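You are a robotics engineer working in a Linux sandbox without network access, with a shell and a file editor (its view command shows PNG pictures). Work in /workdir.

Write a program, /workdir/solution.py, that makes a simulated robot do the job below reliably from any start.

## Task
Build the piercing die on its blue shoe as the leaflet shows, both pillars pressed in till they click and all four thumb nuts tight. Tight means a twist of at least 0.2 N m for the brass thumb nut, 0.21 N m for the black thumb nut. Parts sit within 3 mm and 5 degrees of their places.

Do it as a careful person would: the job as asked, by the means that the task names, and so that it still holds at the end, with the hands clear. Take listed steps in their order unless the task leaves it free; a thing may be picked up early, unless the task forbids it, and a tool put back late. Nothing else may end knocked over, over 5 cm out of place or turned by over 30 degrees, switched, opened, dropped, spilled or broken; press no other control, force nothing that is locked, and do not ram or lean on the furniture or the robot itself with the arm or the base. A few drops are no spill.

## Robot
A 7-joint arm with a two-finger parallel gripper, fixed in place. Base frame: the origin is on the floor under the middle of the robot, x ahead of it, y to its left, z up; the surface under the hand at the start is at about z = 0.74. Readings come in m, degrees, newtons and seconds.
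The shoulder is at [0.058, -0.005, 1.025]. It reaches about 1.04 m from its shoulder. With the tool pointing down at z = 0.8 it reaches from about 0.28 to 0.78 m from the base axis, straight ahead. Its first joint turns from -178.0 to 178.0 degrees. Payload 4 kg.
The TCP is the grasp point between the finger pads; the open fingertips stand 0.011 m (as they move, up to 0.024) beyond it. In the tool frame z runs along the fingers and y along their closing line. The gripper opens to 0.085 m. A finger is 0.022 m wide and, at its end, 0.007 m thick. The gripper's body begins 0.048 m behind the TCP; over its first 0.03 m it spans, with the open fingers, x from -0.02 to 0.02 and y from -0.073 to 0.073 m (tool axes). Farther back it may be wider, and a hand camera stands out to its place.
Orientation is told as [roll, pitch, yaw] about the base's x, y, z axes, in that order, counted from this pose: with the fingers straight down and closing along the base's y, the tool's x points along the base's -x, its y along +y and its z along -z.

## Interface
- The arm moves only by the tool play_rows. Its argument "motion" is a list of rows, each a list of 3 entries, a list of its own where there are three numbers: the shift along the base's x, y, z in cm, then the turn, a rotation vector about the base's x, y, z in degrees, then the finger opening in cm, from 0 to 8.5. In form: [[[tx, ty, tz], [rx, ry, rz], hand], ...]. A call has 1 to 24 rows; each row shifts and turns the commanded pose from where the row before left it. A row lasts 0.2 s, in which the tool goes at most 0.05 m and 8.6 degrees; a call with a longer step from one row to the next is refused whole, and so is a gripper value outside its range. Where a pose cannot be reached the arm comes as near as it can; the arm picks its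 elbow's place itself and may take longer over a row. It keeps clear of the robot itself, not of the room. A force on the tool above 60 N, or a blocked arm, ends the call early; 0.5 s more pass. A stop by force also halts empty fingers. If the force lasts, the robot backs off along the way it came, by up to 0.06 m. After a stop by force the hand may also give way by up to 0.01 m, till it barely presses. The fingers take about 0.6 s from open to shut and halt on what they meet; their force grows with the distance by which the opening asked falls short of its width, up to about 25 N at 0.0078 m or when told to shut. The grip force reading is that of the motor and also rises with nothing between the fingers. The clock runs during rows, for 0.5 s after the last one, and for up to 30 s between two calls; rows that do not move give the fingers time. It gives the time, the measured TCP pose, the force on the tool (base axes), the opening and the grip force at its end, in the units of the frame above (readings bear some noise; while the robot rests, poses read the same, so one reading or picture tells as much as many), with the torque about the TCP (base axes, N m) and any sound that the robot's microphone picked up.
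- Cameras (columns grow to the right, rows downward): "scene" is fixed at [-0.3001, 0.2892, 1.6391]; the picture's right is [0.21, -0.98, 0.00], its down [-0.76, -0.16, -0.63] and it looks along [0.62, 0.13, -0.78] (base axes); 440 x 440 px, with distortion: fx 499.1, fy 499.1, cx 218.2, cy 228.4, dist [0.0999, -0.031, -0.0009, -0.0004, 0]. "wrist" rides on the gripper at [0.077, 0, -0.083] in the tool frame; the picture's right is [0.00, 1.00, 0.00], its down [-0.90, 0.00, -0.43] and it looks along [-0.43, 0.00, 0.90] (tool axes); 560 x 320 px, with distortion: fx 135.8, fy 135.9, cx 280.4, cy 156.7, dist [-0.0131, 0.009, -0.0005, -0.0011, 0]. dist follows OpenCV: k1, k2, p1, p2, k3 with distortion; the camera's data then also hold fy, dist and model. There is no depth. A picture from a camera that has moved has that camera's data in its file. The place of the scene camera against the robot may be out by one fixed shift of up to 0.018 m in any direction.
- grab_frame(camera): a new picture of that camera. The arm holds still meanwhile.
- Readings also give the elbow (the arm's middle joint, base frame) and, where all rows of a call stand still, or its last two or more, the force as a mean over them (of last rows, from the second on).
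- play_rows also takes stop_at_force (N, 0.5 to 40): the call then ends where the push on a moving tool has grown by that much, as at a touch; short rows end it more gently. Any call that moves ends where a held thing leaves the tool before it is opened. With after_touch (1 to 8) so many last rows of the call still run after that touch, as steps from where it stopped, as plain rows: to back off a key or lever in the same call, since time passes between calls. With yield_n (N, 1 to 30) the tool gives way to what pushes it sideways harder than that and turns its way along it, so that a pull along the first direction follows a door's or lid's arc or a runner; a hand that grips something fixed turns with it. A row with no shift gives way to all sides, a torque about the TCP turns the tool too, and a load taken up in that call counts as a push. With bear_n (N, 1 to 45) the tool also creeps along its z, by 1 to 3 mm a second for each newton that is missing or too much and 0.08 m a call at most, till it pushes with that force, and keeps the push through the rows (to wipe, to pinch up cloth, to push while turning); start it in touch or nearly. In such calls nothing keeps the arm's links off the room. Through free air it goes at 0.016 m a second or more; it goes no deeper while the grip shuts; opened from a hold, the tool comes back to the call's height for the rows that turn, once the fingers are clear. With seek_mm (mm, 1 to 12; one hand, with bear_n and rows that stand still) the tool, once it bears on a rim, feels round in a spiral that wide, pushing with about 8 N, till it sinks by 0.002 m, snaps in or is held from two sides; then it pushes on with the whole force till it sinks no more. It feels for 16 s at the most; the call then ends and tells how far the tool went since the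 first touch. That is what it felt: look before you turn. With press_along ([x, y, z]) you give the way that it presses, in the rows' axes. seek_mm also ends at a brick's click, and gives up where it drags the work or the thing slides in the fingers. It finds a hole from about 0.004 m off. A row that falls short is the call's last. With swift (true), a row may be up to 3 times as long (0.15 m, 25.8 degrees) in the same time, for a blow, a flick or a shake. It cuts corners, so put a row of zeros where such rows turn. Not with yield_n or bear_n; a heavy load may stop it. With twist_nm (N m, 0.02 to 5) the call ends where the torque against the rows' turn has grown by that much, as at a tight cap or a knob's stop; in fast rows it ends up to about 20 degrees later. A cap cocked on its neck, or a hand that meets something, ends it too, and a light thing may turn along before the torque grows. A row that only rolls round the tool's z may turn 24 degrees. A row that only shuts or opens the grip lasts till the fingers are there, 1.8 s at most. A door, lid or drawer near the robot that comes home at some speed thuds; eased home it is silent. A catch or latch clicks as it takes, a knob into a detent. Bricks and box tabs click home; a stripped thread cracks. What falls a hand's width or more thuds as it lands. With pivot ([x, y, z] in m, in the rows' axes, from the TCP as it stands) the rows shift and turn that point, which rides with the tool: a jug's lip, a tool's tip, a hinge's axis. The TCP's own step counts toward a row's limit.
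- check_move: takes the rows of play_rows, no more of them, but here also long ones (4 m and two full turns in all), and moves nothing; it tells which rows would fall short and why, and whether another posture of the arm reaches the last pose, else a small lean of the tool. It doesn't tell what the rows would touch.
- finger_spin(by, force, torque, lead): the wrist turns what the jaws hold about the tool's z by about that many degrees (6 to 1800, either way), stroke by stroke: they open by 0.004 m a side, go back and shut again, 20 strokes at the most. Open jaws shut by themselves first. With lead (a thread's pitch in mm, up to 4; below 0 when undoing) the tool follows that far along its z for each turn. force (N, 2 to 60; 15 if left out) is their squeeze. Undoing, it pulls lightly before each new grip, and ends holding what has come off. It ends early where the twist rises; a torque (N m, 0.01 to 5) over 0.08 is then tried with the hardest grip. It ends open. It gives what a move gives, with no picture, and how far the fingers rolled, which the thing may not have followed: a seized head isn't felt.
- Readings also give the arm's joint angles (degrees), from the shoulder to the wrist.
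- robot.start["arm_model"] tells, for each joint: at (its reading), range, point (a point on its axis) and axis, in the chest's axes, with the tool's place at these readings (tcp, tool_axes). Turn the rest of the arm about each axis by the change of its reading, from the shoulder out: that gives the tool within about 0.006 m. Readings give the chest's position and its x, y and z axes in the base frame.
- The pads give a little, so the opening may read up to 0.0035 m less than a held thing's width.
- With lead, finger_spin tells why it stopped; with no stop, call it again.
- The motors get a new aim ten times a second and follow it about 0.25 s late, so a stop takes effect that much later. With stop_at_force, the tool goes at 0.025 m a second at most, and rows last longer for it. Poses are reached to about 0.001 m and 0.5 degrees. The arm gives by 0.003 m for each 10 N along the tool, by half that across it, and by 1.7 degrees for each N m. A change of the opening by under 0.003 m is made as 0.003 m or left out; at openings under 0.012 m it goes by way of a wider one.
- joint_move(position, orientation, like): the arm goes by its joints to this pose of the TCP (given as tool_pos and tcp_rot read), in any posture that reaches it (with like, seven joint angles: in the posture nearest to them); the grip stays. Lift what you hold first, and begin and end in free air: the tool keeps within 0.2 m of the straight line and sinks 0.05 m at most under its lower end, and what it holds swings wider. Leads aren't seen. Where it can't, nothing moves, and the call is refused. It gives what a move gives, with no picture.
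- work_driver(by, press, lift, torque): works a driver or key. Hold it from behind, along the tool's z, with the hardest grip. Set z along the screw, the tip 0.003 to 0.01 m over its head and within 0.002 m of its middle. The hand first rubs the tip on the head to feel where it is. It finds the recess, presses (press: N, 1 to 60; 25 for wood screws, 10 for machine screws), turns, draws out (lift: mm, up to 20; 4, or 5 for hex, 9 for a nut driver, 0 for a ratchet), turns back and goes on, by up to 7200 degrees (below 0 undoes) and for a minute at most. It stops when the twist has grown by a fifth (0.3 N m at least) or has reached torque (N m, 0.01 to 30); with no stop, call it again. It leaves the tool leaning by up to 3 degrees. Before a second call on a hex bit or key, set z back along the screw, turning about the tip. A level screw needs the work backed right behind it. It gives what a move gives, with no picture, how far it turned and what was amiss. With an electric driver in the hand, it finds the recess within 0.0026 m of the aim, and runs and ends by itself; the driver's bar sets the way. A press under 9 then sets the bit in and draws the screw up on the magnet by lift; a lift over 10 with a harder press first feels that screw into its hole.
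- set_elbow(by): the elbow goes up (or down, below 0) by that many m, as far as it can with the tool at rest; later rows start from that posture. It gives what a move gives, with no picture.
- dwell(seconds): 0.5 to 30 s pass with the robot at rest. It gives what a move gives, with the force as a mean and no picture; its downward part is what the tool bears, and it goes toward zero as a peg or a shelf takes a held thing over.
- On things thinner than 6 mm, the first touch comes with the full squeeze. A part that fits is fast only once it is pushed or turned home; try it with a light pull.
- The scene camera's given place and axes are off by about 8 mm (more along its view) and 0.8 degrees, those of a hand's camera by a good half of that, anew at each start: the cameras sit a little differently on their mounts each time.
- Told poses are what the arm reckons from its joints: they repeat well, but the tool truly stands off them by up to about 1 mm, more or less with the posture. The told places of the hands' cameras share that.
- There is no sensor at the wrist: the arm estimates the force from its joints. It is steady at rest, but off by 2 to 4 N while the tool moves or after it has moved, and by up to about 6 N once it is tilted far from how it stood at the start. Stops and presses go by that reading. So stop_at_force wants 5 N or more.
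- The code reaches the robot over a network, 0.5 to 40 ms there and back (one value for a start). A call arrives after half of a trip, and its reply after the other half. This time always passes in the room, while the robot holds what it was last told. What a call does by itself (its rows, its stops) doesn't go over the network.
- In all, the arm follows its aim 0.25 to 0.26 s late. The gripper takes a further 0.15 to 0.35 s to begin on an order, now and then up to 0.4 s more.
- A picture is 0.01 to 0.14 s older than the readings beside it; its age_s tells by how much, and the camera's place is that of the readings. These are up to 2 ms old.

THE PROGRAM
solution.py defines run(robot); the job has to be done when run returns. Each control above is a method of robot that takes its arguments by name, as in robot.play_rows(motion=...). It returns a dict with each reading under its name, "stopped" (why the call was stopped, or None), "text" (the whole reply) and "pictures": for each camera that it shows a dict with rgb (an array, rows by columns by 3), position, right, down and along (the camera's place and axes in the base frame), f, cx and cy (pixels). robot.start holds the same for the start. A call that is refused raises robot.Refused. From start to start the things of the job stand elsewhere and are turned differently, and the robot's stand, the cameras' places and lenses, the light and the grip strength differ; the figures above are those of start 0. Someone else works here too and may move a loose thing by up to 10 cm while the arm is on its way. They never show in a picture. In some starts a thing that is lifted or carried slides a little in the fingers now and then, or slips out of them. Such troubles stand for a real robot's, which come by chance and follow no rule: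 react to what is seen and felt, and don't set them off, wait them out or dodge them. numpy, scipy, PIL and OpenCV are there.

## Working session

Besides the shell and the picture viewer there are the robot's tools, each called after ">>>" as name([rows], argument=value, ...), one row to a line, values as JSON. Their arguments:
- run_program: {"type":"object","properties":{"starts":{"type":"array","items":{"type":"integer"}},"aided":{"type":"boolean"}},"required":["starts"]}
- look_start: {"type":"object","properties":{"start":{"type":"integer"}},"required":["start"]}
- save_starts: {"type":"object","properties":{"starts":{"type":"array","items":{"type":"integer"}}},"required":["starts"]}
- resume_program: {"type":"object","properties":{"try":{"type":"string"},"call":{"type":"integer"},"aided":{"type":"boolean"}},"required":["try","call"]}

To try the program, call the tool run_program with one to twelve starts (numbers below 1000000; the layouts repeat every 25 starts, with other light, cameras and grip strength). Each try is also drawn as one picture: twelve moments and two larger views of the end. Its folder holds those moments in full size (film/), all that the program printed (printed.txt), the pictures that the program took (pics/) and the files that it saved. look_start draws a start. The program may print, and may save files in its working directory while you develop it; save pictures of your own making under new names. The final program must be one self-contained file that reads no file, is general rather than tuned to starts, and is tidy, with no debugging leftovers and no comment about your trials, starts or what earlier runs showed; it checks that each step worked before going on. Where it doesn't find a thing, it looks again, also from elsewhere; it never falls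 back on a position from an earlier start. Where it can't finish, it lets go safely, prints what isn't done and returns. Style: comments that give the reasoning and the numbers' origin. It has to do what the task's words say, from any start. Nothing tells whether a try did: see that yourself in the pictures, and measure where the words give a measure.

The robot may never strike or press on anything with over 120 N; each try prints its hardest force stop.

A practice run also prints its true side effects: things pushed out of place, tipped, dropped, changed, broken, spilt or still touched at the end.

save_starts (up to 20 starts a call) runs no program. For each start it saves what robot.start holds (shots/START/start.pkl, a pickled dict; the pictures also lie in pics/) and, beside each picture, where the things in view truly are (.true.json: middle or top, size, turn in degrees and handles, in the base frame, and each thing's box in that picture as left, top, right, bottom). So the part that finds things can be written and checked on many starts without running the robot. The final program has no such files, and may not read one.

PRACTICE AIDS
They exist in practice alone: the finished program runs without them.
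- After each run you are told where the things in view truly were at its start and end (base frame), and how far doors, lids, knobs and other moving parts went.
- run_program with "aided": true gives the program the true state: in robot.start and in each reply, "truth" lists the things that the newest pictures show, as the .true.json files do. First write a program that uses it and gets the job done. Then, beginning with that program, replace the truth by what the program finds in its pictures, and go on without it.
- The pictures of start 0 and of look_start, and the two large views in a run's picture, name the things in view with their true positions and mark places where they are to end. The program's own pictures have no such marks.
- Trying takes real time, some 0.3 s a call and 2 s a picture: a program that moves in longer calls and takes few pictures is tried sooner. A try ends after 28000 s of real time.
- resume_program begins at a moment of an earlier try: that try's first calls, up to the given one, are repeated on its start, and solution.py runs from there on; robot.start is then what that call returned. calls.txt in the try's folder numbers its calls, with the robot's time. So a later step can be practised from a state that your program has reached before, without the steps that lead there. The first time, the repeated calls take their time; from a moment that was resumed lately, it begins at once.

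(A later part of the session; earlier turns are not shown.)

```bash
cd /workdir; cat dev/src/f_find.py
```

```text
# ---------------------------------------------------------------------------------------------
# Finding things
# ---------------------------------------------------------------------------------------------

TABLE_TOP = 0.74  # about; the touch on the shoe tells it exactly
SHOE_RISE = 0.034  # of the shoe's top over the table: a 12 mm board and the 22 mm shoe


def spot_shoe(view, grid, count=1):
    """The best places for a blue slab of the shoe's size on something that is not blue, with
    scores up to 1.3. Which way round it lies is left open."""
    def paint(x, y):
        slab, near, far = (inside(x, y, 0.25, 0.11, margin) for margin in (0, 0.008, 0.03))
        return (mean_over(inside(x, y, 0.24, 0.08)) + 0.3 * mean_over(slab)
                - 0.3 * mean_over(near & ~slab) - 1.5 * mean_over(far & ~near))
    blue, seen = grid.warp(view, ramp(blueness(view.rgb), -0.04, 0.04), TABLE_TOP + SHOE_RISE)
    return best_matches(grid, TABLE_TOP + SHOE_RISE, blue * seen, paint, 0.18, np.arange(0, 180, 4), count)


def fit_shoe(view, rough):
    """The shoe in a view from above, or None. The yellow stripe tells its front from its back."""
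    tries = [Thing(SHOE, rough @ level((0, 0, 0), yaw + flip)) for yaw in np.arange(-6, 7, 1.5) for flip in (0, 180)]
    shoe, _ = search(tries, [view], lattice(0.024, 0.002, (-0.006, 0, 0.006)))
    shoe.pose, share = refine(shoe, [view], slack_of((5, 5, 5), (0, 0, 3)))
    front, back = (np.median(blueness(view.sample(view.project(shoe.pose(box_corners(
        np.linspace(-0.1, 0.1, 21), [y], [0])))))) for y in (-0.0483, 0.0483))
    return shoe if share > 0.6 and front < -0.1 and back > 0 else None


def tint_of_wood(shoe, views):
    """The tint of the board, from a band round the shoe."""
    grid = Grid(shoe.pose, (0.17, 0.09), 0.003)
    band = ~inside(*np.moveaxis(grid.local, -1, 0), 0.25, 0.11, 0.01)
    return np.median([grid.fuse(views, [view.tint[..., i] for view in views], shoe.pose.p[2] - 0.022)[band]
                      for i in range(3)], 1)


class Ground:
    """A map of the heights that things can rest on."""

    def __init__(self, frame, table_top, things):
        self.grid = Grid(frame, (0.7, 0.5), MM)
        self.heights = np.full(self.grid.local.shape[:2], table_top, np.float32)
        solids = [(thing.pose.p[2] + solid[6], thing, solid) for thing in things for solid in thing.shape.solids]
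        for top, thing, solid in sorted(solids, key=lambda entry: entry[0]):
            cells = self.cells(thing.pose(rim_of(solid, 0))).astype(np.int32)
            cv2.fillConvexPoly(self.heights, cv2.convexHull(cells), float(top))

    def cells(self, points):
        local = (points - self.grid.frame.p) @ self.grid.frame.R[:, :2]
        return np.clip(np.round((local + self.grid.half) / MM), 0, np.array(self.heights.shape[::-1]) - 1).astype(int)

    def under(self, points):
        cells = self.cells(points)
        return self.heights[cells[..., 1], cells[..., 0]]

    def bears(self, thing):
        """Whether an upright thing is well supported: a round one has no step near it, and a plate
        has the ground close under the middle half of its length."""
        shape = thing.shape
        foot = rim_of(shape.solids[0], 0) * (1.25 if shape.round else 0.5)
        return np.abs(self.under(thing.pose(foot)) - thing.pose.p[2]).max() < 2 * MM

    def rest(self, thing, shifts):
        """The shifts with the rise or fall that puts the thing on the ground, on top of their own."""
        points = thing.pose(thing.shape.corners) + shifts[:, None] * [1, 1, 0]
        return shifts + (self.under(points) - points[..., 2]).max(1)[:, None] * UP


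def best_views(views, point, count):
    """The nearest views that show the point."""
    showing = [view for view in views if view.sees(view.project(point))]
    return sorted(showing, key=lambda view: np.linalg.norm(view.camera.p - point))[:count]


def find_board(shoe, views):
    """The board's rim is a step from its own tint to that of the table. The shoe lies square on it."""
    def paint(x, y):
        inner, board, outer = (inside(x, y, *BOARD.size[:2], margin) for margin in (-0.02, 0, 0.015))
        return mean_over(board & ~inner) - mean_over(outer & ~board)
    z, grid = shoe.pose.p[2] - 0.022, Grid(shoe.pose, (0.55, 0.33), 0.003)
    wood = grid.fuse(views, [view.layers["board"] * (1 - view.layers["red"]) for view in views], z)
    rough, _ = best_matches(grid, z, wood, paint, 0.42, [0])[0]
    board, _ = search([Thing(BOARD, rough)], views, lattice(0.012, 0.002), [shoe])
    return Thing(BOARD, refine(board, views, slack_of((3, 3, 0), (0, 0, 1)), [shoe])[0])


def find_leaflet(shoe, views):
    """The leaflet's foot is a long straight step from bare table to pale paper behind the shoe.
    If none shows, the hand keeps off all of the space behind the shoe."""
    def paint(x, y):
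        return mean_over(inside(x, y - 0.007, 0.43, 0.014)) - mean_over(inside(x, y + 0.007, 0.43, 0.014))
    z, grid = shoe.pose.p[2] - SHOE_RISE, Grid(shoe.pose @ level((0, 0.21, 0)), (0.36, 0.11), 0.003)
    paper = grid.fuse(views, [view.layers["grey"] + view.layers["blue"] for view in views], z)
    foot, score = best_matches(grid, z, paper, paint, 0.23, np.arange(-20, 21))[0]
    if score < 0.4:
        foot = (shoe.pose @ level((0, 0.15, 0))).at_height(z)
    return Thing(LEAFLET, foot @ Pose(R=turn([1, 0, 0], -30)))


def alike_in_colour(a, b):
    return a.colour == b.colour or {a.colour, b.colour} <= {"grey", "black", "steel"}


def disc(radius, grid):
    return cv2.getStructuringElement(cv2.MORPH_ELLIPSE, (2 * int(radius / grid.cell) + 1,) * 2)


def searched(world, views, margin):
    """A map of where parts are looked for: on the board, and within the margin where the table is bare.
    Cloths make patches that are wider than any part, or that go on out of sight."""
    grid, (x, y) = world.grid, np.moveaxis(world.grid.local, -1, 0)
    bare = [1 - sum(view.layers[colour] for colour in ("grey", "blue", "red", "brass"))
            * view.clear_of([world.leaflet, Thing(FLOOR, world.board.pose)]) for view in views]
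    foreign = np.uint8(grid.fuse(views, bare, world.board.pose.p[2]) < 0.6)
    cloths = cv2.dilate(cv2.morphologyEx(foreign, cv2.MORPH_OPEN, disc(0.035, grid)), disc(0.02, grid))
    on_table = y > BOARD.low[1] - 0.012
    return (inside(x, y, *BOARD.size[:2], 0.025) | inside(x, y, *BOARD.size[:2], margin) & (cloths == 0)) & on_table


def patches(shape, views, known=()):
    """The shape's colour in each view. Known things of that colour and the leaflet are blanked out.
    So are, for grey, the others' steel studs, and their edges, where paint and wood blur into grey."""
    alike = [thing for thing in known if alike_in_colour(thing.shape, shape) or thing.shape is LEAFLET]
    return [view.layers[shape.colour] * view.clear_of(alike, known if alike_in_colour(shape, PIN) else ()) for view in views]


def spot(shape, layer, grid, z, count, lying=False):
    """Places where a patch of the shape's size stands out from its surroundings on the map."""
    _, _, hx, hy, radius, _, _ = shape.solids[0]
    length, width = (shape.size[2], 2 * radius) if lying else (2 * (hx + radius), 2 * (hy + radius))
    circular = shape.round and not lying

    def paint(x, y):
        body, near, far = (np.hypot(x, y) < radius + margin if circular else inside(x, y, length, width, margin)
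                           for margin in (0, 0.003, 0.011))
        return mean_over(body) - 0.7 * mean_over(far & ~near)
    matches = best_matches(grid, z, layer, paint, np.hypot(length, width) / 2 + 0.015,
                           [0] if circular else np.arange(0, 180, 4), count)
    return [pose for pose, score in matches if score > 0.2]


def find_rack(board, shoe, views):
    """The rack is of darker wood than the board. The parts in it tell which way round it stands."""
    grid, z = Grid(board.pose, (0.42, 0.2), 0.002), board.pose.p[2] + RACK.size[2]
    slab = Shape("slab", "rack", RACK.solids, spacing=6)
    for rough in spot(slab, grid.fuse(views, patches(slab, views), z), grid, z, 3):
        near = best_views(views, rough.p, 3)
        found, score = search([Thing(slab, rough @ level((0, 0, 0), yaw)) for yaw in np.arange(-4.5, 5, 1.5)],
                              near, lattice(0.014, 0.002), [shoe])
        if score > 0.25:
            pose, _ = refine(found, near, slack_of((3, 3, 0), (0, 0, 2)), [shoe])
            return max((Thing(RACK, pose @ level((0, 0, 0), yaw)) for yaw in (0, 180)),
                       key=lambda rack: sum(score for _, score in in_the_rack(rack, views)))
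    raise Trouble("the rack is not to be seen")


def placed(part, centre, R):
    """The part turned by R, with the middle of its body at centre."""
    return Thing(part, Pose(centre - R @ part.centre, R))


def leanings(tilts, step):
    """Rotations that lean the z axis by each of the tilts, in directions about step degrees apart."""
    return [turn(bearing(way), tilt) for tilt in tilts
            for way in np.linspace(0, 360, max(1, round(360 * np.sin(np.radians(tilt)) / step)), endpoint=False)]


def stances(part, rough, tipped):
    """The ways a part may lie at a rough place: flat on its foot or, if tipped, any other way too."""
    if not part.round:
        # A plate can hang over the board's 12 mm edge by an end or by a side.
        leans = [(0, 0), (0, -9), (0, -5), (0, 5), (0, 9), (-18, 0), (18, 0)] if tipped else [(0, 0)]
        turns = [rough.R @ turn(UP, yaw) @ turn([0, 1, 0], pitch) @ turn([1, 0, 0], roll)
                 for yaw in np.arange(-4.5, 5, 1.5) for roll, pitch in leans]
    elif not tipped:
        turns = [np.eye(3)]
    elif not part.long:
        turns = leanings(np.arange(0, 91 if part.reversible else 181, 15), 18)
    else:
        # A long part lies along the patch, flat or with one end on a step. The turns move its ends by 3 mm.
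        step = np.degrees(0.003 / part.radius)
        turns = [np.eye(3)] + [rough.R @ turn(UP, yaw + flip) @ turn([0, 1, 0], tilt) for yaw in np.arange(-3, 4) * step
                               for flip in (0, 180) for tilt in range(50, 91 if part.reversible else 131, 10)]
    return [placed(part, rough.p, R) for R in turns]


def overlap(a, b):
    """Whether two things would have to share more than the 2 mm by which a fit can be out."""
    if np.linalg.norm(a.middle - b.middle) > a.shape.radius + b.shape.radius:
        return False
    small, large = sorted((a, b), key=lambda thing: thing.shape.radius)
    return large.distance(np.vstack([small.pose(small.shape.skin), small.middle])).min() < -2 * MM


def top_shows(thing, views):
    """The share of a rod's top face that shows its colour. The flanks of steel only mirror the wood."""
    part = thing.shape
    face = thing.pose(rim_of(part.solids[0] * [1, 1, 1, 1, 0.7 if part is BUTTON else 0.5, 1, 1], part.top))
    shares = [view.sample(view.project(face), view.layers[part.colour if part.stands else "grey"]).mean() for view in views]
    return np.mean(shares) if shares else 0.0


def on_its_shaft(thing):
    return not thing.shape.stands and thing.pose.tilt < 3


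def in_the_rack(rack, views):
    """The parts that may stand in the rack's holes, with scores."""
    things = [Thing(part, rack.pose @ level(np.array(place) * MM)) for part, place in RACK_PLACES]
    return [(thing, top_shows(thing, best_views(views, thing.middle, 2))) for thing in things]


def on_the_ground(part, count, tipped, world, views, area, doubtful):
    """Things in the area that may be this part, with scores. One that has been dropped can also
    have come to lie on the rack or the shoe, about 26 mm up, or on the topmost plate."""
    known = [*world.standing(), *doubtful, Thing(STRIPE, world.shoe.pose)]
    # Plates and nuts can overhang the table's edge; the faint steel shafts would drown in the floor.
    known += [Thing(FLOOR, world.board.pose)] * (part.colour == "steel")
    grid, floor, images = world.grid, world.board.pose.p[2], patches(part, views, known)
    levels = [(floor + (0.2 * part.width if tipped else 0.8 * part.top), area, count + 3)]
    tops = [thing.pose.p[2] + thing.shape.top for thing in world.built if not thing.shape.round]
    for top in [floor + 0.026] + tops[-1:] if tipped else ():
        raised = np.uint8(np.abs(world.ground.under(grid.points(floor)) - top) < 0.01)
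        levels.append((top + 0.2 * part.width, cv2.dilate(raised, disc(0.03, grid)), 2))
    for z, within, most in levels:
        for rough in spot(part, grid.fuse(views, images, z) * within, grid, z, most, tipped and part.long):
            near = best_views(views, rough.p, 2 if tipped else 3)
            shifts = lattice(0.016 if part.long else 0.008 if part.round else 0.012, MM if part.round and not tipped else 2 * MM)
            yield search(stances(part, rough, tipped), near, shifts, world.near(rough.p), world.ground)


def standing_pillars(world, views):
    """Pillars that may have landed on their foot, with scores. Their flanks only mirror the wood,
    so the whole board is gone through, tile by tile, by the edges."""
    for tile in world.board.pose(box_corners(np.arange(-0.375, 0.4, 0.05), np.arange(-0.15, 0.2, 0.05), [0])):
        thing, score = search([Thing(PILLAR, level(tile))], best_views(views, tile + UP * PILLAR.size[2] / 2, 2),
                              lattice(0.036, 2 * MM), (), world.ground)
        if not any(overlap(thing, other) for other in world.loose + world.built):
            yield thing, score


def least_score(part):
    """What a close look at a part that is there gives at least. The steel shafts get nothing for colour."""
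    return 0.4 if part.stands else 0.3


def among(thing, others):
    """Whether the thing is most likely one of the others over again."""
    return any(other.distance(thing.middle) < 2 * MM for other in others)


def find_parts(wanted, world, views, thorough):
    """Looks for the wanted parts (a list, with repeats). Those that clearly stand in their usual
    way join the world's loose things; other likely ones are returned, the likeliest first. Plates
    go first, so that their holes are not taken for nuts."""
    wanted, doubtful, area = list(wanted), [], searched(world, views, 0.2 if thorough else 0.07)

    def sift(found, margin, accepted):
        for thing, score in sorted(found, key=lambda entry: -entry[1]):
            if DEBUG > 1: print(margin, thing.shape.name, round(score, 2), (world.shoe.pose.inv()(thing.middle) * 1000).round(), round(thing.pose.tilt))
            if score < least_score(thing.shape) + margin or thing.shape not in wanted:
                continue
            if accepted is doubtful and not among(thing, world.loose + world.built + doubtful):
                doubtful.append(thing)
            elif accepted is world.loose and not any(overlap(thing, other) for other in world.loose + world.built + doubtful):
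                world.loose.append(thing)
                wanted.remove(thing.shape)

    def all_of(kind, tipped):
        return [found for part in dict.fromkeys(wanted) if part.round == kind and (tipped or part.stands)
                for found in on_the_ground(part, wanted.count(part), tipped, world, views, area, doubtful)]

    sift(in_the_rack(world.rack, views), 0.1, world.loose)
    for kind in (False, True):
        # One that is off the board has most likely rolled there.
        sift([(thing, score) for thing, score in all_of(kind, False) if world.ground.bears(thing)
              and thing.pose.p[2] > world.board.pose.p[2] - 2 * MM], 0.07 if kind else 0.02, world.loose)
        sift(all_of(kind, True), -0.15 if thorough else -0.08, doubtful)
    sift(standing_pillars(world, views) if PILLAR in wanted else (), 0.0, doubtful)
    return doubtful


def any_way(part, rough):
    """More ways for a part to be at the rough thing's place: propped up on others, on its side or,
    the holder, rolled on till its studs bear."""
    if not part.round:
        turns = [turn(UP, rough.pose.yaw + yaw) @ turn([0, 1, 0], pitch) @ turn([1, 0, 0], roll) for yaw in range(-16, 17, 8)
                 for pitch in range(-24, 25, 8) for roll in (-125, *np.arange(-90, 91, 22.5), 125)]
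    elif part.long:
        step = np.degrees(0.006 / part.radius)
        turns = [rough.pose.R @ R @ turn([1, 0, 0], flip) for R in leanings(np.arange(0, 35, step), step) for flip in (0, 180)]
    else:
        turns = leanings(np.arange(0, 181, 22.5), 25)
    return [placed(part, rough.pose(rough.shape.centre), R) for R in turns]


def identify(parts, rough, world, views):
    """Which of the parts lies at about the rough thing's place, and how, from close views, with
    its score. If none fits well resting on the ground, a wider search is made in coarser pictures.
    A small tilt on level ground is an error of the fit, and is taken out."""
    def merit(entry):
        return entry[1] - 0.1 * any(overlap(entry[0], other) for other in solid)

    def polished(found, *stages):
        for thing, _ in sorted(found, key=merit)[-5:]:
            for seen in stages:
                thing.pose, _ = refine(thing, seen, seen[0].coarse * slack_of(2, (8, 8, 0) if thing.shape.round else 4), around)
            yield search([thing], views, NO_SHIFT, around)

    around = world.near(rough.middle, but=rough)
    solid = [world.board] + [thing for thing in around if thing not in world.loose]
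    place = level(rough.pose(rough.shape.centre), heading(rough.pose.axis) if rough.shape.round else rough.pose.yaw)
    fits = list(polished([search([rough], views, lattice(0.004, MM), around)], views))
    for part in parts:
        shifts = lattice(0.012 if part.size.max() > 0.03 else 0.006, 2 * MM)
        fits += polished([search([guess], views, shifts, around, world.ground) for guess in stances(part, place, True)], views)
    for part in parts if max(map(merit, fits)) < least_score(rough.shape) + 0.08 else ():
        small = [view.shrunk(2 if part.round else 4) for view in views]
        step = 2 * MM * small[0].coarse
        shifts = lattice(0.012 + 0.2 * part.radius, step, np.arange(-0.016 * (not part.stands), 0.041, step))
        fits += polished([search([guess], small, shifts, around, world.ground) for guess in any_way(part, rough)], small, views)
    thing, score = max(fits, key=merit)
    if thing.shape.reversible and thing.pose.tilt > 90:
        thing.pose = frames_of(thing)[1]
    upright = placed(thing.shape, thing.pose(thing.shape.centre), swing(thing.pose.axis, UP) @ thing.pose.R)
    rise = world.ground.rest(upright, NO_SHIFT)[0]
    if thing.pose.tilt < (2 if thing.shape.long or not thing.shape.round else 10) and abs(rise[2]) < 2 * MM:
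        upright.pose = upright.pose.shifted(rise)
        thing.pose, _ = refine(upright, views, slack_of((2, 2, 0), (0, 0, 0 if thing.shape.round else 2)), around)
    return thing, score


def seen_again(thing, world, view):
    """The thing's pose in a new view, or None if it is no longer at about its place."""
    part, around = thing.shape, world.near(thing.middle, but=thing)
    if on_its_shaft(thing):
        there = top_shows(thing, [view]) > 0.3
        return refine(thing, [view], slack_of((0.7, 0.7, 0), 0), around, radii=(2, 1.5))[0] if there else None
    spins = [0] if part.round else np.arange(-3, 4, 1.5)
    tries = [Thing(part, thing.pose @ level((0, 0, 0), yaw)) for yaw in spins]
    found, score = search(tries, [view], lattice(0.008, MM), around)
    if DEBUG: print('again', part.name, round(score, 2), ((found.middle - thing.middle) * 1000).round(1))
    if score < 0.4:
        # A tipped thing may show little from here; the three views that it was found in then count.
        return thing.pose if thing.pose.tilt > 1 and score > least_score(part) - 0.1 else None
    return refine(found, [view], slack_of((2, 2, 0), (0, 0, 0 if part.round else 2)), around, (2, 1.5), level(found.middle))[0]
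```

```bash
cd /workdir; cat dev/src/d_shapes.py
```

```text
# ---------------------------------------------------------------------------------------------
# Shapes. Sizes are in mm, measured on the parts with the hand camera and the gripper.
# ---------------------------------------------------------------------------------------------


def box(length, width, low, high, x=0.0, y=0.0):
    return np.array([x, y, length / 2, width / 2, 0.0, low, high]) * MM


def rod(radius, low, high, x=0.0, y=0.0):
    return np.array([x, y, 0.0, 0.0, radius, low, high]) * MM


def bores(radius, z, places):
    return [rod(radius, z, z, x, y) for x, y in places]


def row(*xs):
    return [(x, 0.0) for x in xs]


def ring_points(solid, z, spacing):
    """Points round a box or rod at height z, and the direction of its outline there."""
    x, y, hx, hy, radius = solid[:5]
    if radius:
        count = max(12, int(2 * np.pi * radius / spacing))
        a = np.arange(count) * 2 * np.pi / count
        return (np.c_[x + radius * np.cos(a), y + radius * np.sin(a), 0 * a + z],
                np.c_[-np.sin(a), np.cos(a), 0 * a])
    corners = np.array([[x - hx, y - hy, z], [x + hx, y - hy, z], [x + hx, y + hy, z], [x - hx, y + hy, z]])
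    sides = [line_points(corners[i - 1], corners[i], spacing) for i in range(4)]
    return tuple(np.vstack(part) for part in zip(*sides))


def rim_of(solid, z):
    """Points whose hull is the outline of a box or rod at height z."""
    x, y, hx, hy, radius = solid[:5]
    return ring_points(solid, z, 4 * MM)[0] if radius else box_corners((x - hx, x + hx), (y - hy, y + hy), [z])


def line_points(a, b, spacing):
    count = max(1, int(round(np.linalg.norm(b - a) / spacing)))
    return a + ((np.arange(count) + 0.5) / count)[:, None] * (b - a), np.tile(unit(b - a), (count, 1))


def skin_points(solid, spacing):
    """Points all over the surface of a box or rod."""
    x, y, hx, hy, radius, low, high = solid
    if not radius:
        ranges = (x - hx, x + hx), (y - hy, y + hy), (low, high)
        axes = [np.linspace(a, b, int(np.ceil((b - a) / spacing)) + 1) for a, b in ranges]
        points = np.stack(np.meshgrid(*axes), -1).reshape(-1, 3)
        return points[np.any((points == points.min(0)) | (points == points.max(0)), 1)]
    heights = np.linspace(low, high, int(np.ceil((high - low) / spacing)) + 1)
    walls = [ring_points(solid, z, spacing)[0] for z in heights]
    ends = [ring_points(np.r_[x, y, 0, 0, r], z, spacing)[0]
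            for r in np.arange(radius - spacing, 0, -spacing) for z in (low, high)]
    return np.vstack(walls + ends)


class Shape:
    """Upright boxes and rods in a thing's own axes, with the rims of its holes."""

    def __init__(self, name, colour, solids, rims=(), spacing=3.0):
        self.name, self.colour = name, colour
        self.solids, self.spacing = np.array(solids), spacing * MM
        self.round = bool(self.solids[:, 4].all())
        reach = self.solids[:, 2:4] + self.solids[:, 4:5]
        self.low = np.r_[(self.solids[:, :2] - reach).min(0), self.solids[:, 5].min()]
        self.high = np.r_[(self.solids[:, :2] + reach).max(0), self.solids[:, 6].max()]
        self.middle = (self.low + self.high) / 2
        self.size = self.high - self.low
        self.radius = np.linalg.norm(self.size) / 2
        lines = [ring_points(s, z, self.spacing) for s in self.solids for z in s[5:]]
        lines += [ring_points(rim, rim[5], min(self.spacing, 3 * MM)) for rim in rims]
        for x, y, hx, hy, _, low, high in self.solids[self.solids[:, 4] == 0]:
            lines += [line_points(corner + low * UP, corner + high * UP, self.spacing)
                      for corner in box_corners((x - hx, x + hx), (y - hy, y + hy), (0,))]
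        self.points, self.tangents = (np.vstack(part) for part in zip(*lines))

    def skin(self):
        return np.vstack([skin_points(solid, 5 * MM) for solid in self.solids])

    def corners(self):
        """The points that it can rest on."""
        return np.vstack([ring_points(solid, z, 4 * MM)[0] for solid in self.solids
                          for z in np.linspace(*solid[5:], 2 + int((solid[6] - solid[5]) / 0.012) * self.round)])

    def distance(self, points):
        """From the points (own axes) to the surface; below 0 inside."""
        nearest = np.inf
        for x, y, hx, hy, radius, low, high in self.solids:
            u, v = np.abs(points[..., 0] - x) - hx, np.abs(points[..., 1] - y) - hy
            side = np.hypot(np.maximum(u, 0), np.maximum(v, 0)) + np.minimum(np.maximum(u, v), 0) - radius
            end = np.maximum(low - points[..., 2], points[..., 2] - high)
            nearest = np.minimum(nearest, np.hypot(np.maximum(side, 0), np.maximum(end, 0))
                                 + np.minimum(np.maximum(side, end), 0))
        return nearest

    def blocks(self, eye, points, grow=-0.15 * MM):
        """Whether the shape is in the way from the eye to each point (own axes). It is shrunk a
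        little so that it does not hide its own edges."""
        ray = points - eye
        ray = np.where(np.abs(ray) < 1e-9, 1e-9, ray)
        hit = np.zeros(ray.shape[:-1], bool)
        for x, y, hx, hy, radius, low, high in self.solids:
            half = np.array([hx + radius, hy + radius, (high - low) / 2]) + grow
            start = eye - [x, y, (low + high) / 2]
            a, b = (-half - start) / ray, (half - start) / ray
            enter, leave = np.minimum(a, b).max(-1), np.maximum(a, b).min(-1)
            if radius:
                squared = np.sum(ray[..., :2] ** 2, -1)
                closest = -np.sum(start[..., :2] * ray[..., :2], -1) / squared
                chord = closest ** 2 - (np.sum(start[..., :2] ** 2, -1) - half[0] ** 2) / squared
                chord = np.where(chord > 0, np.sqrt(np.abs(chord)), -1.0)
                enter, leave = np.maximum(enter, closest - chord), np.minimum(leave, closest + chord)
            hit |= np.maximum(enter, 0) < np.minimum(leave, 1)
        return hit

    def outline(self, eyes):
        """Edge points and their directions as seen from each of the eyes (own axes, shape (n, 3)):
        the fixed edges and the flanks of the rods. Also tells which of them are in sight."""
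        points = [np.broadcast_to(self.points, (len(eyes),) + self.points.shape)]
        for x, y, _, _, radius, low, high in self.solids[self.solids[:, 4] > 0]:
            towards = eyes[:, :2] - [x, y]
            spread = np.arccos(np.minimum(radius / np.linalg.norm(towards, axis=1), 1))
            heights = line_points(low * UP, high * UP, self.spacing)[0]
            for side in (1, -1):
                a = np.arctan2(towards[:, 1], towards[:, 0]) + side * spread
                points.append(np.c_[x + radius * np.cos(a), y + radius * np.sin(a), 0 * a][:, None] + heights)
        points = np.concatenate(points, 1)
        tangents = np.vstack([self.tangents, np.tile(UP, (points.shape[1] - len(self.tangents), 1))])
        return points, tangents, ~self.blocks(eyes[:, None], points)


class Part(Shape):
    """A part of the die; its frame is on the face that it will sit on. The fingers take its first
    solid, `depth` mm down from the top."""

    def __init__(self, name, colour, solids, rims=(), spacing=3.0, depth=8.0):
        super().__init__(name, colour, solids, rims, spacing)
        _, _, _, half_width, radius, self.foot, self.top = self.solids[0]
        self.width, self.depth = 2 * (half_width + radius), depth * MM
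        self.reversible = len(solids) == 1 and self.round
        self.centre = self.middle if self.round else UP * self.top / 2  # a plate's studs don't count
        self.long = self.round and self.size[2] > 0.05
        self.stands = bool(self.low[2] == 0)  # those with a shaft need a hole to stand in


class Thing:
    def __init__(self, shape, pose):
        self.shape, self.pose = shape, pose

    @property
    def middle(self):
        return self.pose(self.shape.middle)

    def distance(self, points):
        return self.shape.distance((points - self.pose.p) @ self.pose.R)

    def hides(self, eye, points, grow=0.0):
        own = self.pose.inv()
        return self.shape.blocks(own(eye), own(points), grow)


# The shoe's frame is on its top face: x along it, y towards the stop pin, away from the stripe.
SHOE = Shape("shoe", "blue", [box(250, 110, -22, 0), box(229, 6.4, 0, 1, y=-48.4),
                              rod(3.9, 0, 39, -50), rod(3.9, 0, 39, 50)],
             bores(9.1, 0, row(-100, 100)) + bores(2.6, 0, [(0, 32)]), spacing=6)
STRIPE = Shape("stripe", "brass", SHOE.solids[1:2], spacing=50)
BOARD = Shape("board", None, [box(800, 370, -12, 0)], spacing=15)
# The table ends 12 mm in front of the board. What shows beyond it, in the board's frame:
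FLOOR = Shape("floor", "grey", [box(100, 300, -13, -12, x, -346) for x in range(-700, 701, 100)], spacing=500)
TABLE = Shape("table", None, [box(3000, 3000, -50, 0)], spacing=500)
# The leaflet's frame is on its foot line, with z up along its face, which leans back by 30 degrees.
LEAFLET = Shape("leaflet", None, [box(460, 150, 0, 320, y=75)], spacing=100)

PIN = Part("stop pin", "steel", [rod(7, 0, 21), rod(6, 21, 22), rod(2.5, -16, 0)], depth=18)
BLOCK = Part("die block", "grey", [box(128, 44, 0, 16)],
             bores(3.7, 16, row(-50, 50)) + bores(7.7, 16, row(-26, 0, 26)), spacing=5, depth=14)
BUTTON = Part("die button", "brass", [rod(7.8, 0, 16)], bores(3.2, 16, row(0)) + bores(3.2, 0, row(0)))
STRIPPER = Part("stripper plate", "grey", [box(128, 36, 0, 13)],
                bores(3.7, 13, row(-50, 50)) + bores(3.2, 13, row(-26, 0, 26)), spacing=5, depth=11)
BRASS_NUT = Part("brass thumb nut", "brass", [rod(12.8, 5, 14), rod(8, 0, 5)],
                 bores(3.5, 14, row(0)) + bores(3.5, 0, row(0)), depth=12)
PILLAR = Part("guide pillar", "steel", [rod(9.2, 5, 105), rod(15, 0, 5), rod(9, -18, 0)], spacing=4, depth=40)
SPRING = Part("die spring", "red", [rod(15.5, 0, 55)], bores(10.2, 55, row(0)) + bores(10.2, 0, row(0)),
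              spacing=4, depth=20)
HOLDER = Part("punch holder", "blue", [box(240, 46, 0, 18), rod(3.9, 18, 46, -50), rod(3.9, 18, 46, 50)],
              bores(9.4, 18, row(-100, 100)) + bores(2.7, 18, row(-26, 0, 26)), spacing=6, depth=16)
PUNCH = Part("piercing punch", "steel", [rod(6.5, 0, 10), rod(2.5, -56, 0)], depth=9)
SHANK = Part("shank plate", "grey", [box(128, 36, 0, 20), rod(12, 20, 55)],
             bores(3.7, 20, row(-50, 50)), spacing=5, depth=17)
BLACK_NUT = Part("black thumb nut", "black", [rod(14.8, 5, 14), rod(9, 0, 5)],
                 bores(3.5, 14, row(0)) + bores(3.5, 0, row(0)), depth=12)

TIGHT = {BRASS_NUT: 0.2, BLACK_NUT: 0.21}  # N m, from the task

# The rack's holes, and how high a part's frame stands over the rack when it is in its hole (mm).
RACK_PLACES = [(PIN, (72.5, 32.5, 0)), (PILLAR, (7.5, 32.5, 0)), (PILLAR, (-62.5, 32.5, 0)),
               (PUNCH, (52.5, -37.5, 26)), (PUNCH, (-7.5, -37.5, 26)), (PUNCH, (-67.5, -37.5, 26))]

RACK = Shape("rack", "rack", [box(195, 125, -30, 0)],
             [rod(part.solids[-1, 4] / MM, 0, 0, x, y) for part, (x, y, _) in RACK_PLACES], spacing=6)

# The leaflet's steps: the part, its places on the shoe, the height of its seat, and how far over
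# the seat it begins to go into its hole or onto its studs (all in mm).
STEPS = [(PIN, [(0, 32)], 0, 16), (BLOCK, row(0), 0, 39), (BUTTON, row(-26, 0, 26), 0, 16),
         (STRIPPER, row(0), 16, 23), (BRASS_NUT, row(-50, 50), 29, 10), (PILLAR, row(-100, 100), 0, 18),
         (SPRING, row(-100, 100), 5, 100), (HOLDER, row(0), 60, 45), (PUNCH, row(-26, 0, 26), 78, 56),
         (SHANK, row(0), 78, 28), (BLACK_NUT, row(-50, 50), 98, 8)]
```

```bash
cd /workdir; cat dev/src/h_plan.py; cat dev/src/b_arm.py
```

```text
# ---------------------------------------------------------------------------------------------
# Choosing grasps and views. Each choice has a cost; 1 is about as bad as a lean of 30 degrees.
# ---------------------------------------------------------------------------------------------

MOST_LEAN = 62.0  # beyond this the gripper's base meets the board before the fingers do
HOVER = 0.06  # this far over a grasp, the fingers clear the tallest loose part (55 mm)
SHAFT = 2 * PUNCH.solids[-1, 4]


class Seat:
    """A part's place on the shoe, and the height over it at which the part begins to go in."""

    def __init__(self, part, place, height, entry):
        self.part, self.entry = part, entry * MM
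        self.local = level(np.r_[place, height] * MM)


@dataclasses.dataclass
class Stop:
    """A pose of the tool at which the fingers open or shut, and how wide they are when open."""
    cost: float
    tool: Pose = None
    opening: float = 0.0
    hold: Pose = None  # the tool in the part's frame


@functools.lru_cache(maxsize=None)
def holds_of(part):
    """The ways to take a part as (cost, tool pose in the part's frame), cheapest first. The fingers
    close along the part's y; turns about its z are tried later."""
    tip, holds = fingertip(part.width), []
    if part.round:
        # The middle of the pinch lies `down` from the top, `back` from the fingertips and `aside`
        # from the middle of the 22 mm wide pads.
        half = part.depth / 2
        pinches = [(0.0, half, half)]
        if part is PILLAR:
            pinches.append((0.6, 0.058, 5 * MM))  # at its centre of gravity
        else:
            pinches += [(cost, half, back) for cost, back in ((0.6, 6 * MM), (1.0, 3.5 * MM)) if back < half - 0.4 * MM]
        if part in TIGHT:
            pinches.append((1.2, 7.5 * MM, 3.5 * MM))  # for one that lies hub up
        for (cost, down, back), aside, lean in itertools.product(pinches, (0, 4, -4, 7, -7), range(-170, 181, 10)):
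            holds.append((cost + abs(aside) / 7 + abs(lean) / 30, tool_pose(UP * (part.top - down), 0, lean)
                          @ Pose((-aside * MM, 0, back - tip))))
        # One that has rolled against a wall can be taken from end to end, if the fingers open that
        # far, and a punch also by its shaft, as long as the pads stay off its head.
        for back, aside, yaw in itertools.product((0.7, 0.4) * int(part.size[2] < 0.07), (0, 7, -7), (90, -90)):
            holds.append((5 - back + abs(aside) / 7, Pose(part.middle, turn([0, 1, 0], -90)) @ tool_pose((0, 0, 0), yaw)
                          @ Pose((-aside * MM, 0, back * part.width / 2 - fingertip(part.size[2])))))
        for down, aside, lean in itertools.product((0.018, 0.03, 0.042) * (part is PUNCH), (0, 7, -7), range(-140, 141, 10)):
            hold = tool_pose(-UP * down, 0, lean) @ Pose((-aside * MM, 0, 1.5 * MM - fingertip(SHAFT)))
            if abs(lean) >= 40 and hand_gap(hold, SHAFT + 3 * MM, [Thing(part, Pose())], MM) >= 0:
                holds.append((4 + 20 * down + abs(aside) / 7, hold))
    else:
        for along, less, lean in itertools.product(range(-56, 57, 7), (0, 3 * MM), range(-30, 31, 10)):
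            # A leaning pad dips its corner, so it grips that much higher.
            z = part.top - part.depth + less + 0.011 * abs(np.sin(np.radians(lean)))
            hold = tool_pose((along * MM, 0, z), 0, lean) @ Pose((0, 0, -tip))
            holds.append((2 * droop(part, hold) + 200 * less + abs(lean) / 10, hold))
        # One that has fallen on its side is taken across its thickness.
        for along, yaw, lean in itertools.product((0, 25, -25), (0, 180), (0, 15, -15)):
            hold = (Pose((along * MM, 0, part.top / 2), turn([1, 0, 0], 90))
                    @ tool_pose(UP * (part.width / 2 - 0.014), yaw, lean) @ Pose((0, 0, -fingertip(part.top))))
            holds.append((3 + 2 * droop(part, hold) + abs(lean) / 10, hold))
    return sorted(holds, key=lambda entry: entry[0])


def span(part, hold):
    """How wide the part is between the fingers."""
    if abs(hold.R[2, 1]) > 0.7:
        return part.size[2] if part.round else part.top
    return SHAFT if part is PUNCH and hold(UP * fingertip(0))[2] < -8 * MM else part.width


def pinch(part, hold):
    """How far from its middle a plate is held."""
    return hold((0, 0, fingertip(part.width)))[0]


def droop(part, hold):
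    """The twist that a plate's weight puts on the pads, as a share of what they safely bear:
    0.15 N m, which is the 0.55 kg die block taken 28 mm from its middle."""
    volume = np.prod(part.solids[0, 2:4]) * part.top
    return 0.0 if part.round else abs(pinch(part, hold)) * volume / (0.028 * 0.064 * 0.022 * 0.016)


def touch_points(part):
    """Places on a part's top with room for the shut fingertips: a plate has one towards each end,
    20 mm from its stud."""
    xs = [0] if part.round else (-0.07, 0.07) if part is HOLDER else (-0.03, 0.03)
    return np.array([[x, 0, part.high[2] if part.round else part.top] for x in xs])


def spins_of(part):
    return [level((0, 0, 0), yaw) for yaw in range(0, 360, 15 if part.round else 180)]


def best_stop(options, part, others, limit, rise, target=None):
    """The cheapest of the options (cost, tool pose, hold) that costs less than limit. The arm must
    reach it, and rise above it, and the fingers need room both open and shut. They open widely
    round a target, which they have to find, and only a little to let go."""
    ranked = []
    for cost, tool, hold in options:
        lean = angle_between(tool.axis, -UP)
        if lean <= MOST_LEAN and cost + lean / 60 < limit:
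            ranked.append((cost + lean / 60 + max(strain(tool), strain(tool.raised(rise))), tool, hold))
    best = Stop(limit)
    for cost, tool, hold in sorted(ranked, key=lambda entry: entry[0]):
        if cost >= best.cost:
            break
        if hand_gap(tool, span(part, hold), others, MM) < 0:
            continue
        for more, extra in ((0.014, 0.0), (0.007, 0.8)) if target else ((0.008, 0.0), (0.005, 0.5)):
            opening = span(part, hold) + more
            if hand_gap(tool, opening, others + [target] * bool(target), MM) >= 0:
                # Room at the sides counts; heights are known better, so they are let off 3 mm.
                room = hand_gap(tool.raised(3 * MM), opening, others, 4 * MM)
                total = cost + extra + 2 * (1 - room / (4 * MM))
                if total < best.cost:
                    best = Stop(total, tool, opening, hold)
    return best if best.tool else None


def frames_of(thing):
    """The thing's pose with its y axis level, if it is round; both ways up, if its ends are alike."""
    part, pose = thing.shape, thing.pose
    if not part.round:
        return [pose]
    frames = [pose] + [pose @ Pose(UP * part.top, turn([0, 1, 0], 180))] * part.reversible
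    return [Pose(frame.p, turn(UP, heading(frame.axis)) @ turn([0, 1, 0], frame.tilt)) for frame in frames]


def plan_carry(thing, world, ends, rise, shunned=()):
    """The cheapest pair of stops to take the thing and to leave it, or None. ends(hold) gives the
    options for leaving it. Grasps close to the shunned ones, which have failed, cost more."""
    part, others = thing.shape, world.obstacles(but=thing)
    best, limit = None, 22.0
    for cost, hold in holds_of(part):
        if cost >= limit:
            break
        if droop(part, hold) > 1:
            continue
        picks = [(frame @ spin @ hold) for frame in frames_of(thing) for spin in spins_of(part)]
        options = [(sum(tool.angle_to(other) < 20 for other in shunned), tool, hold) for tool in picks]
        pick = best_stop(options, part, others, limit - cost, HOVER, thing)
        put = pick and best_stop(ends(hold), part, others, limit - cost - pick.cost, rise)
        if put:
            best, limit = (pick, put), cost + pick.cost + put.cost
    return best


def at_seat(seat, world):
    """The options for leaving a part at its seat. A nut is screwed on, so its axis must be the
    tool's. The other round parts slide home by themselves, so they can be let go early; a die
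    button has to be, as it ends flush with the block. A plate that is held near an end cocks."""
    part, pose = seat.part, world.shoe.pose @ seat.local
    if part in TIGHT:
        early = [seat.entry - 2 * MM]
    else:
        rises = (9.5, 11.5) if part is BUTTON else (0.5, 2, 4, 8, 16, 32) if part.round else (0,)
        early = [rise * MM for rise in rises if part is BUTTON or rise * MM < 0.6 * seat.entry]

    def ends(hold):
        if part in TIGHT and (angle_between(hold.axis, -UP) > 1 or abs(hold.p[0]) > MM):
            return []
        if span(part, hold) != part.width or not part.round and abs(pinch(part, hold)) > 0.025:
            return []
        stops = [(rise, pose.raised(rise) @ spin @ hold) for rise in early for spin in spins_of(part)]
        # A nut's first stroke should be long, so it starts with the wrist wound back.
        return [(np.sqrt(100 * (rise - early[0])) + (part in TIGHT) * (WRIST_RANGE - wrist_angle(tool)) / 100, tool, hold)
                for rise, tool in stops]
    return ends


def set_aside(thing, world):
    """The options for leaving a thing on a free spot of the board, to take it anew from there. A
    round part rights itself from a little over half the tilt at which it would topple. Failing
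    that, it is laid down across the arm's reach, where the hand can lean either way, or left hub
    up. A plate that is held by its side is stood on a long edge, from which it falls flat."""
    part, spots = thing.shape, world.free_spots(but=thing)
    topples = np.degrees(np.arctan2(part.solids[-1, 4] if part.round else part.width / 2, part.centre[2]))
    tilts = [(0.0, 0.0), (0.8, 0.275 * topples), (1.6, 0.55 * topples)] * part.stands
    tilts += [(6.0 * part.stands, 90)] + [(6.5, 100), (11.0, 180)] * (part in TIGHT)

    def turns(hold):
        if part.round:
            return [(cost, turn([0, 1, 0], np.copysign(tilt, hold.axis[0]))) for cost, tilt in tilts]
        tilt = 0 if span(part, hold) == part.width else 0.7 * topples
        return [(0.0, turn([1, 0, 0], np.copysign(tilt, -hold.axis[1])))]

    def ends(hold):
        options = []
        for (cost, R), (rank, spot), yaw in itertools.product(turns(hold), enumerate(spots), range(0, 360, 30)):
            if R[2, 2] < 0.1 and yaw % 180:
                continue
            pose = Pose(spot, turn(UP, heading(spot - SHOULDER) + 90 + yaw) @ R)
            pose = pose.raised(spot[2] - pose(part.corners)[:, 2].min())
            if part.round or all(gap(pose(part.skin), 0 * part.skin[:, 0], [other], 0.02) >= 0.02
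                                 for other in world.standing() if other is not thing):
                options.append((cost + 0.2 * rank, pose @ hold, hold))
        return options
    return ends


def plan_rake(thing, world):
    """For a thing that lies too close to others to be gripped: where to press on it with the shut
    fingertips, and how to draw it from there to leave the most room round it. None if there is no way."""
    part, others, skin = thing.shape, world.obstacles(but=thing), thing.pose(thing.shape.skin)
    probes = thing.middle * [1, 1, 0] + lattice(part.radius + 0.025, 3 * MM, skin[:, 2].min() + np.array([0.005, 0.02]))
    weights = np.maximum(0.03 - thing.distance(probes), 0)

    def crowding(shift):
        gaps = [gap(skin + t * shift + MM * UP, 0 * skin[:, 0], others, 0) for t in (0, 0.3, 0.6, 1)]
        falls = world.ground.under(thing.middle + 1.5 * shift) < min(world.board.pose.p[2], world.ground.under(thing.middle)) - MM
        if falls or min(gaps) < gaps[0] - 0.3 * MM or world.board.pose.inv()(thing.middle + shift)[1] < BOARD.low[1]:
            return np.inf
        return 1e-9 + np.sum(weights * (np.min([other.distance(probes + shift) for other in others], 0) < 0))

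    crests, body = [], np.r_[2 * part.solids[0, 2:4], part.size[2] * part.long]
    for offset in np.unique(box_corners((-0.3, -0.15, 0, 0.15, 0.3), (-0.3, 0, 0.3), (-0.3, 0, 0.3)) * body, axis=0):
        off = np.linalg.norm((skin - thing.pose(part.centre + offset))[:, :2], axis=1)
        crests.append((30 * np.linalg.norm(offset), skin[np.argmax(skin[:, 2] - 0.1 * off - (off > 8 * MM))]))
    options, now = [], crowding(np.zeros(3))
    for way in heading(thing.pose.axis if part.round else thing.pose.R[:, 0]) + np.arange(0, 360, 22.5):
        # A part that rolls moves half as far as the fingertips, and must stay under them.
        along = bearing(way) @ thing.pose.axis
        rolls = part.round and 45 < thing.pose.tilt < 135 and abs(along) < 0.7
        for ahead in np.array([-6, 0, 6]) * MM:
            shift = bearing(way) * (0.01 + ahead if rolls else 0.03)
            # A holder that leans on its studs comes up on its side when it is drawn away from them.
            gain = 1 - crowding(shift) / now - along * (part is HOLDER and thing.pose.tilt > 100)
            for (cost, crest), yaw, pitch in itertools.product(crests * int(gain > 0.05), range(0, 360, 90 + 90 * rolls),
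                                                               (0,) if rolls else (0, 25, -25)):
                # Leaning fingertips bear on their lower edge.
                tool = tool_pose(crest - ahead * bearing(way), way + yaw, pitch) @ Pose((0.011 * np.sign(pitch), 0, -fingertip(0)))
                options.append((strain(tool) + cost + 30 * abs(ahead) + abs(pitch) / 25 - 5 * gain, tool, shift * (1 + rolls), shift))
    for cost, tool, stroke, shift in sorted(options, key=lambda entry: entry[0]):
        if (cost + strain(tool.shifted(stroke).raised(0.03)) < np.inf and hand_gap(tool.raised(3 * MM), 0, [thing], MM) >= 0
                and all(hand_gap(tool.shifted(t * stroke), 0, others, MM) >= 0 for t in (0, 0.5, 1))):
            return tool, stroke, Thing(part, thing.pose.shifted(shift))
    return None


def viewpoints(point, height, things, yaws, floor, aheads=(CAMERA_AT[0],)):
    """Tool poses, cheapest first, that put the point `height` in front of the camera and `ahead`
    to the camera's side of the tool's axis, with all of the hand above floor. The first yaw is the
    preferred one."""
    ranked = []
    for (i, yaw), pitch, ahead in itertools.product(enumerate(yaws), (0, 15, -15, 30, -30), aheads):
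        tool = tool_pose(point, yaw, pitch) @ Pose((-ahead, 0, -height - CAMERA_AT[2]))
        tool = tool.raised(max(floor - lowest(tool, FULL_OPEN), 0))
        ranked.append((strain(tool) + 0.1 * i + abs(pitch) / 30, tool))
    for cost, tool in sorted(ranked, key=lambda entry: entry[0]):
        if cost < np.inf and hand_gap(tool, FULL_OPEN, things, 0.02) > 0.015:
            yield tool


def about(yaw):
    return yaw + np.array([0, 15, -15, 30, -30, 60, -60])


def views_round(thing, world):
    """Three close poses that see the thing, unhidden, from directions as different as can be."""
    def merit(tool):
        """Up to 60 degrees apart is good; each cm of distance costs 3 degrees."""
        sight = tool(CAMERA_AT) - point
        return (min([60] + [angle_between(sight, other(CAMERA_AT) - point) for other in chosen])
                - 300 * np.linalg.norm(sight) - 10 * strain(tool) - 0.2 * angle_between(tool.axis, -UP))
    point, chosen = thing.middle, []
    hiding = [other for other in world.near(point, but=thing) if other.distance(point) > 4 * MM]
    # The picture ends 0.14 m from the tool's axis, and the fingers come into it on the axis.
    aheads = (0.02, 0.065, 0.1) if thing.shape.long else (0.02, 0.077, 0.13)
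    tools = [tool for tool in viewpoints(point, 0.15, world.obstacles(), range(0, 360, 30), world.board.pose.p[2] + 0.035, aheads)
             if not any(other.hides(tool(CAMERA_AT), point[None], 3 * MM)[0] for other in hiding)]
    for _ in range(3 if tools else 0):
        chosen.append(max(tools, key=merit))
    return sorted(chosen, key=wrist_angle)
# ---------------------------------------------------------------------------------------------
# The arm
# ---------------------------------------------------------------------------------------------

CAMERA_AT = np.array([0.077, 0.0, -0.083])  # in the tool frame
SHOULDER = np.array([0.058, -0.005, 1.025])
UPPER_ARM, FOREARM = 0.4208, 0.3143
FULL_OPEN = 0.085
MOST_ROWS = 24
OUT_OF_REACH = "out of reach"
WRIST_RANGE = 140.0  # the last joint has +-175 degrees; the elbow's swing uses up to 30 of them
WRIST_REACH = (0.255, 0.725)  # by the arm model the wrist can be 0.245 to 0.735 m from the shoulder


def fingertip(width):
    """How far the fingertips stand beyond the TCP. They ride on a 57 mm link, which gives the
    11 mm (open) to 24 mm (nearly shut) of the data sheet."""
    return np.sqrt(0.0572 ** 2 - (width / 2 - 0.005) ** 2) - 0.0326


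def tool_pose(p, yaw, pitch=0.0):
    """Fingers down. A positive pitch swings the fingertips towards the camera's side."""
    return Pose(p, turn(UP, yaw) @ turn([0, 1, 0], pitch) @ TOOL_DOWN)


def tool_yaw(pose):
    """The yaw of a tool whose closing line is about level."""
    return heading(pose.R[:, 1]) - 90.0


def wrist_of(pose):
    """From the shoulder to the middle of the wrist, which lies 0.31 m behind the TCP."""
    return pose.p - 0.31 * pose.axis - SHOULDER


def wrist_angle(pose):
    """About what the last joint reads in this pose: 0 with the camera facing away from the base."""
    return wrap(tool_yaw(pose) - heading(wrist_of(pose)) - 180.0)


def stretch(pose):
    """How awkward the pose is for the arm with its elbow up, but for the last joint: about 0 at
    ease, infinite out of reach."""
    wrist = wrist_of(pose)
    out, reach = np.hypot(*wrist[:2]), np.linalg.norm(wrist)
    if not WRIST_REACH[0] < reach < WRIST_REACH[1] or out < 0.15:
        return np.inf
    rise = np.arctan2(wrist[2], out) + np.arccos((UPPER_ARM ** 2 + reach ** 2 - FOREARM ** 2) / (2 * UPPER_ARM * reach))
    bend = angle_between(wrist - UPPER_ARM * (np.cos(rise) * bearing(heading(wrist)) + np.sin(rise) * UP), pose.axis)
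    if bend > 110:  # the sixth joint ends at 117 degrees
        return np.inf
    # A straight wrist makes its two roll joints spin against each other.
    return 0.5 * max(1 - bend / 15, 0) + 20 * max(reach - WRIST_REACH[1] + 0.025, WRIST_REACH[0] + 0.025 - reach, 0)


def strain(pose):
    """The same with the last joint."""
    wound = abs(wrist_angle(pose)) / WRIST_RANGE
    return stretch(pose) + 0.4 * wound ** 4 if wound <= 1 else np.inf


def drawn_in(pose):
    """The pose, moved towards or away from the shoulder until the arm can get there."""
    outward = bearing(heading(wrist_of(pose)))
    nearby = (pose.shifted(outward * far * MM) for far in sorted(range(-300, 200, 4), key=abs))
    return next((other for other in nearby if stretch(other) < np.inf), pose)


def line(start, end, step, spin=None):
    """Poses from start to end, at most step and 8 degrees apart. The yaw changes by spin (the
    short way if None)."""
    if spin is None:
        spin = wrap(tool_yaw(end) - tool_yaw(start))
    rest = Rotation.from_matrix(start.R.T @ turn(UP, -spin) @ end.R).as_rotvec()
    count = int(np.ceil(max(np.linalg.norm(end.p - start.p) / step,
                            (abs(spin) + np.degrees(np.linalg.norm(rest))) / 8.0, 1e-3) - 1e-6))
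    return [Pose(start.p + (end.p - start.p) * t,
                 turn(UP, spin * t) @ start.R @ Rotation.from_rotvec(rest * t).as_matrix())
            for t in np.arange(1, count + 1) / count]


def within_reach(start, poses, step):
    """The way from start through the poses, drawn in where it has to be."""
    poses = [drawn_in(pose) for pose in poses]
    return [pose for a, b in zip([start] + poses, poses)
            for pose in (line(a, b, step) if np.linalg.norm(b.p - a.p) > 1.2 * step else [b])]


def sweep(start, end, step=0.04):
    """Like line, but on an arc round the base, and without crossing the last joint's stop."""
    arc = wrap(heading(wrist_of(end)) - heading(wrist_of(start)))
    spin = arc + wrist_angle(end) - wrist_angle(start)
    a, b = start.p - SHOULDER, turn(UP, -arc) @ (end.p - SHOULDER)
    length = np.linalg.norm(b - a) + np.radians(abs(arc)) * max(np.hypot(*a[:2]), np.hypot(*b[:2]))
    poses = line(start, end, step * max(np.linalg.norm(end.p - start.p), 1e-6) / max(length, 1e-6), spin)
    shares = np.arange(1, len(poses) + 1) / len(poses)
    return [Pose(SHOULDER + turn(UP, arc * t) @ (a + (b - a) * t), pose.R) for t, pose in zip(shares, poses)]


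class Arm:
    """Moves to absolute poses by way of the relative rows, and keeps track of the commanded pose,
    which differs from the measured one while the tool bears on something."""

    def __init__(self, robot):
        self.robot = robot
        self.opening, self.clicked = FULL_OPEN, False
        self._note(robot.start)

    def _note(self, reply, aim=None):
        rotation = Rotation.from_euler("xyz", reply["tcp_rot"], degrees=True).as_matrix()
        self.pose, self.width = Pose(reply["tool_pos"], rotation @ TOOL_DOWN), reply["width"]
        self.stopped = reply["stopped"] or (OUT_OF_REACH if OUT_OF_REACH in reply["text"] else None)
        self.clicked |= any(sound in str(reply.get("heard")) for sound in ("snap", "click"))
        self.aim = self.pose if aim is None or self.stopped else aim
        if DEBUG: self.reply, self.joints = reply, reply["joint angles"]

    def _rows(self, poses):
        """The rows through the poses, and the pose at which they end. The robot leaves out shifts of
        a few hundredths of a mm, so these are saved up till they make a step of 0.2 mm."""
        rows, last = [], self.aim
        for pose in poses:
            shift = np.round((pose.p - last.p) / (0.2 * MM)) * 0.2 * MM
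            spin = np.degrees(Rotation.from_matrix(pose.R @ last.R.T).as_rotvec())
            rows.append([(shift * 100).tolist(), spin.tolist(), self.opening * 100])
            last = Pose(last.p + shift, pose.R)
        return rows, last

    def play(self, poses, **options):
        """Runs through the poses, a row each. True if nothing stopped it."""
        for first in range(0, len(poses), MOST_ROWS):
            rows, end = self._rows(poses[first:first + MOST_ROWS])
            self._note(self.robot.play_rows(motion=rows, **options), end)
            if self.stopped:
                return False
        return True

    def follow(self, poses):
        """Runs through the poses, which lie in free air, and comes to rest. The joints stick and
        slip by 0.5 mm round the commanded pose, so the reading only gets a share in its estimate."""
        if not self.play(poses + poses[-1:] * 2):
            raise Trouble(f"the arm was held up ({self.stopped})")
        miss = self.pose.p - self.aim.p
        if np.linalg.norm(miss) > 8 * MM:
            raise Trouble("the arm was held up")
        lag = Rotation.from_matrix(self.pose.R @ self.aim.R.T).as_rotvec()
        self.aim = Pose(self.aim.p + 0.35 * miss, Rotation.from_rotvec(0.35 * lag).as_matrix() @ self.aim.R)

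    def move(self, end, step=0.02):
        self.follow(line(self.aim, end, step))

    def jump(self, pose):
        """Goes to a pose high over the table by the joints, into a posture with the elbow on top."""
        like = [heading(wrist_of(pose)), 20, 0, 90, 0, 70, wrist_angle(pose)]
        angles = Rotation.from_matrix(pose.R @ TOOL_DOWN).as_euler("xyz", degrees=True)
        try:
            self._note(self.robot.joint_move(position=pose.p.tolist(), orientation=angles.tolist(), like=like))
        except self.robot.Refused:
            self.play(within_reach(self.aim, sweep(self.aim, pose), 0.04))

    def feel(self, z, force=6.0, step=2 * MM):
        """Goes straight up or down to z, or till the force has changed by that much. True if it was
        stopped. The force reading jumps by several newtons in free air too, so a stop only counts
        when the next one comes at the same height."""
        column = self.aim
        for _ in range(4):
            before = self.pose.p[2]
            rows = line(self.aim, column.at_height(z), max(step, abs(z - self.aim.p[2]) / (MOST_ROWS - 1)))
            if self.play(rows, stop_at_force=force):
                return False
            if "row's line" not in self.stopped:
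                break
            self.aim = column.at_height(self.pose.p[2])
            if abs(self.pose.p[2] - before) < MM:
                break
        return True

    def dab(self, z):
        """Goes down to z in small steps, till the tool no longer follows. True in that case. As the
        arm gives, a step makes under 4 N, which is less than the force reading can tell."""
        while self.pose.p[2] > z:
            before = self.pose.p[2]
            self.play([self.aim.at_height(before - 1.7 * MM)] * 3)
            if DEBUG: self.dabs = getattr(self, 'dabs', []) + [round((before - self.pose.p[2]) * 1000, 1)]
            if self.pose.p[2] > before - 0.5 * MM:
                return True
        return False

    def press(self, force):
        """Pushes down by that force. The arm gives by about 0.5 mm for each newton."""
        self.feel(self.pose.p[2] - (3 + 0.6 * force) * MM, force, MM)

    def seek(self, reach_mm, force):
        """Bears down and feels round for a hole."""
        self.play([self.aim] * 3, bear_n=force, seek_mm=reach_mm, press_along=[0, 0, -1])
        self.aim = self.pose

    def roll(self, degrees, step=13.0, lead=0.0, **options):
        """Turns the tool about its own axis, clockwise from above, and sinks by lead for each turn.
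        True if it got round. Rows of over 13 degrees outrun the last joint and swing the elbow."""
        angles = np.linspace(0, degrees, int(np.ceil(abs(degrees) / step)) + 1)[1:]
        return self.play([self.aim @ level(UP * lead * angle / 360, angle) for angle in angles], **options)

    def grip(self, opening):
        self.opening = float(np.clip(opening, 0.0, FULL_OPEN))
        self.play([self.aim])
```

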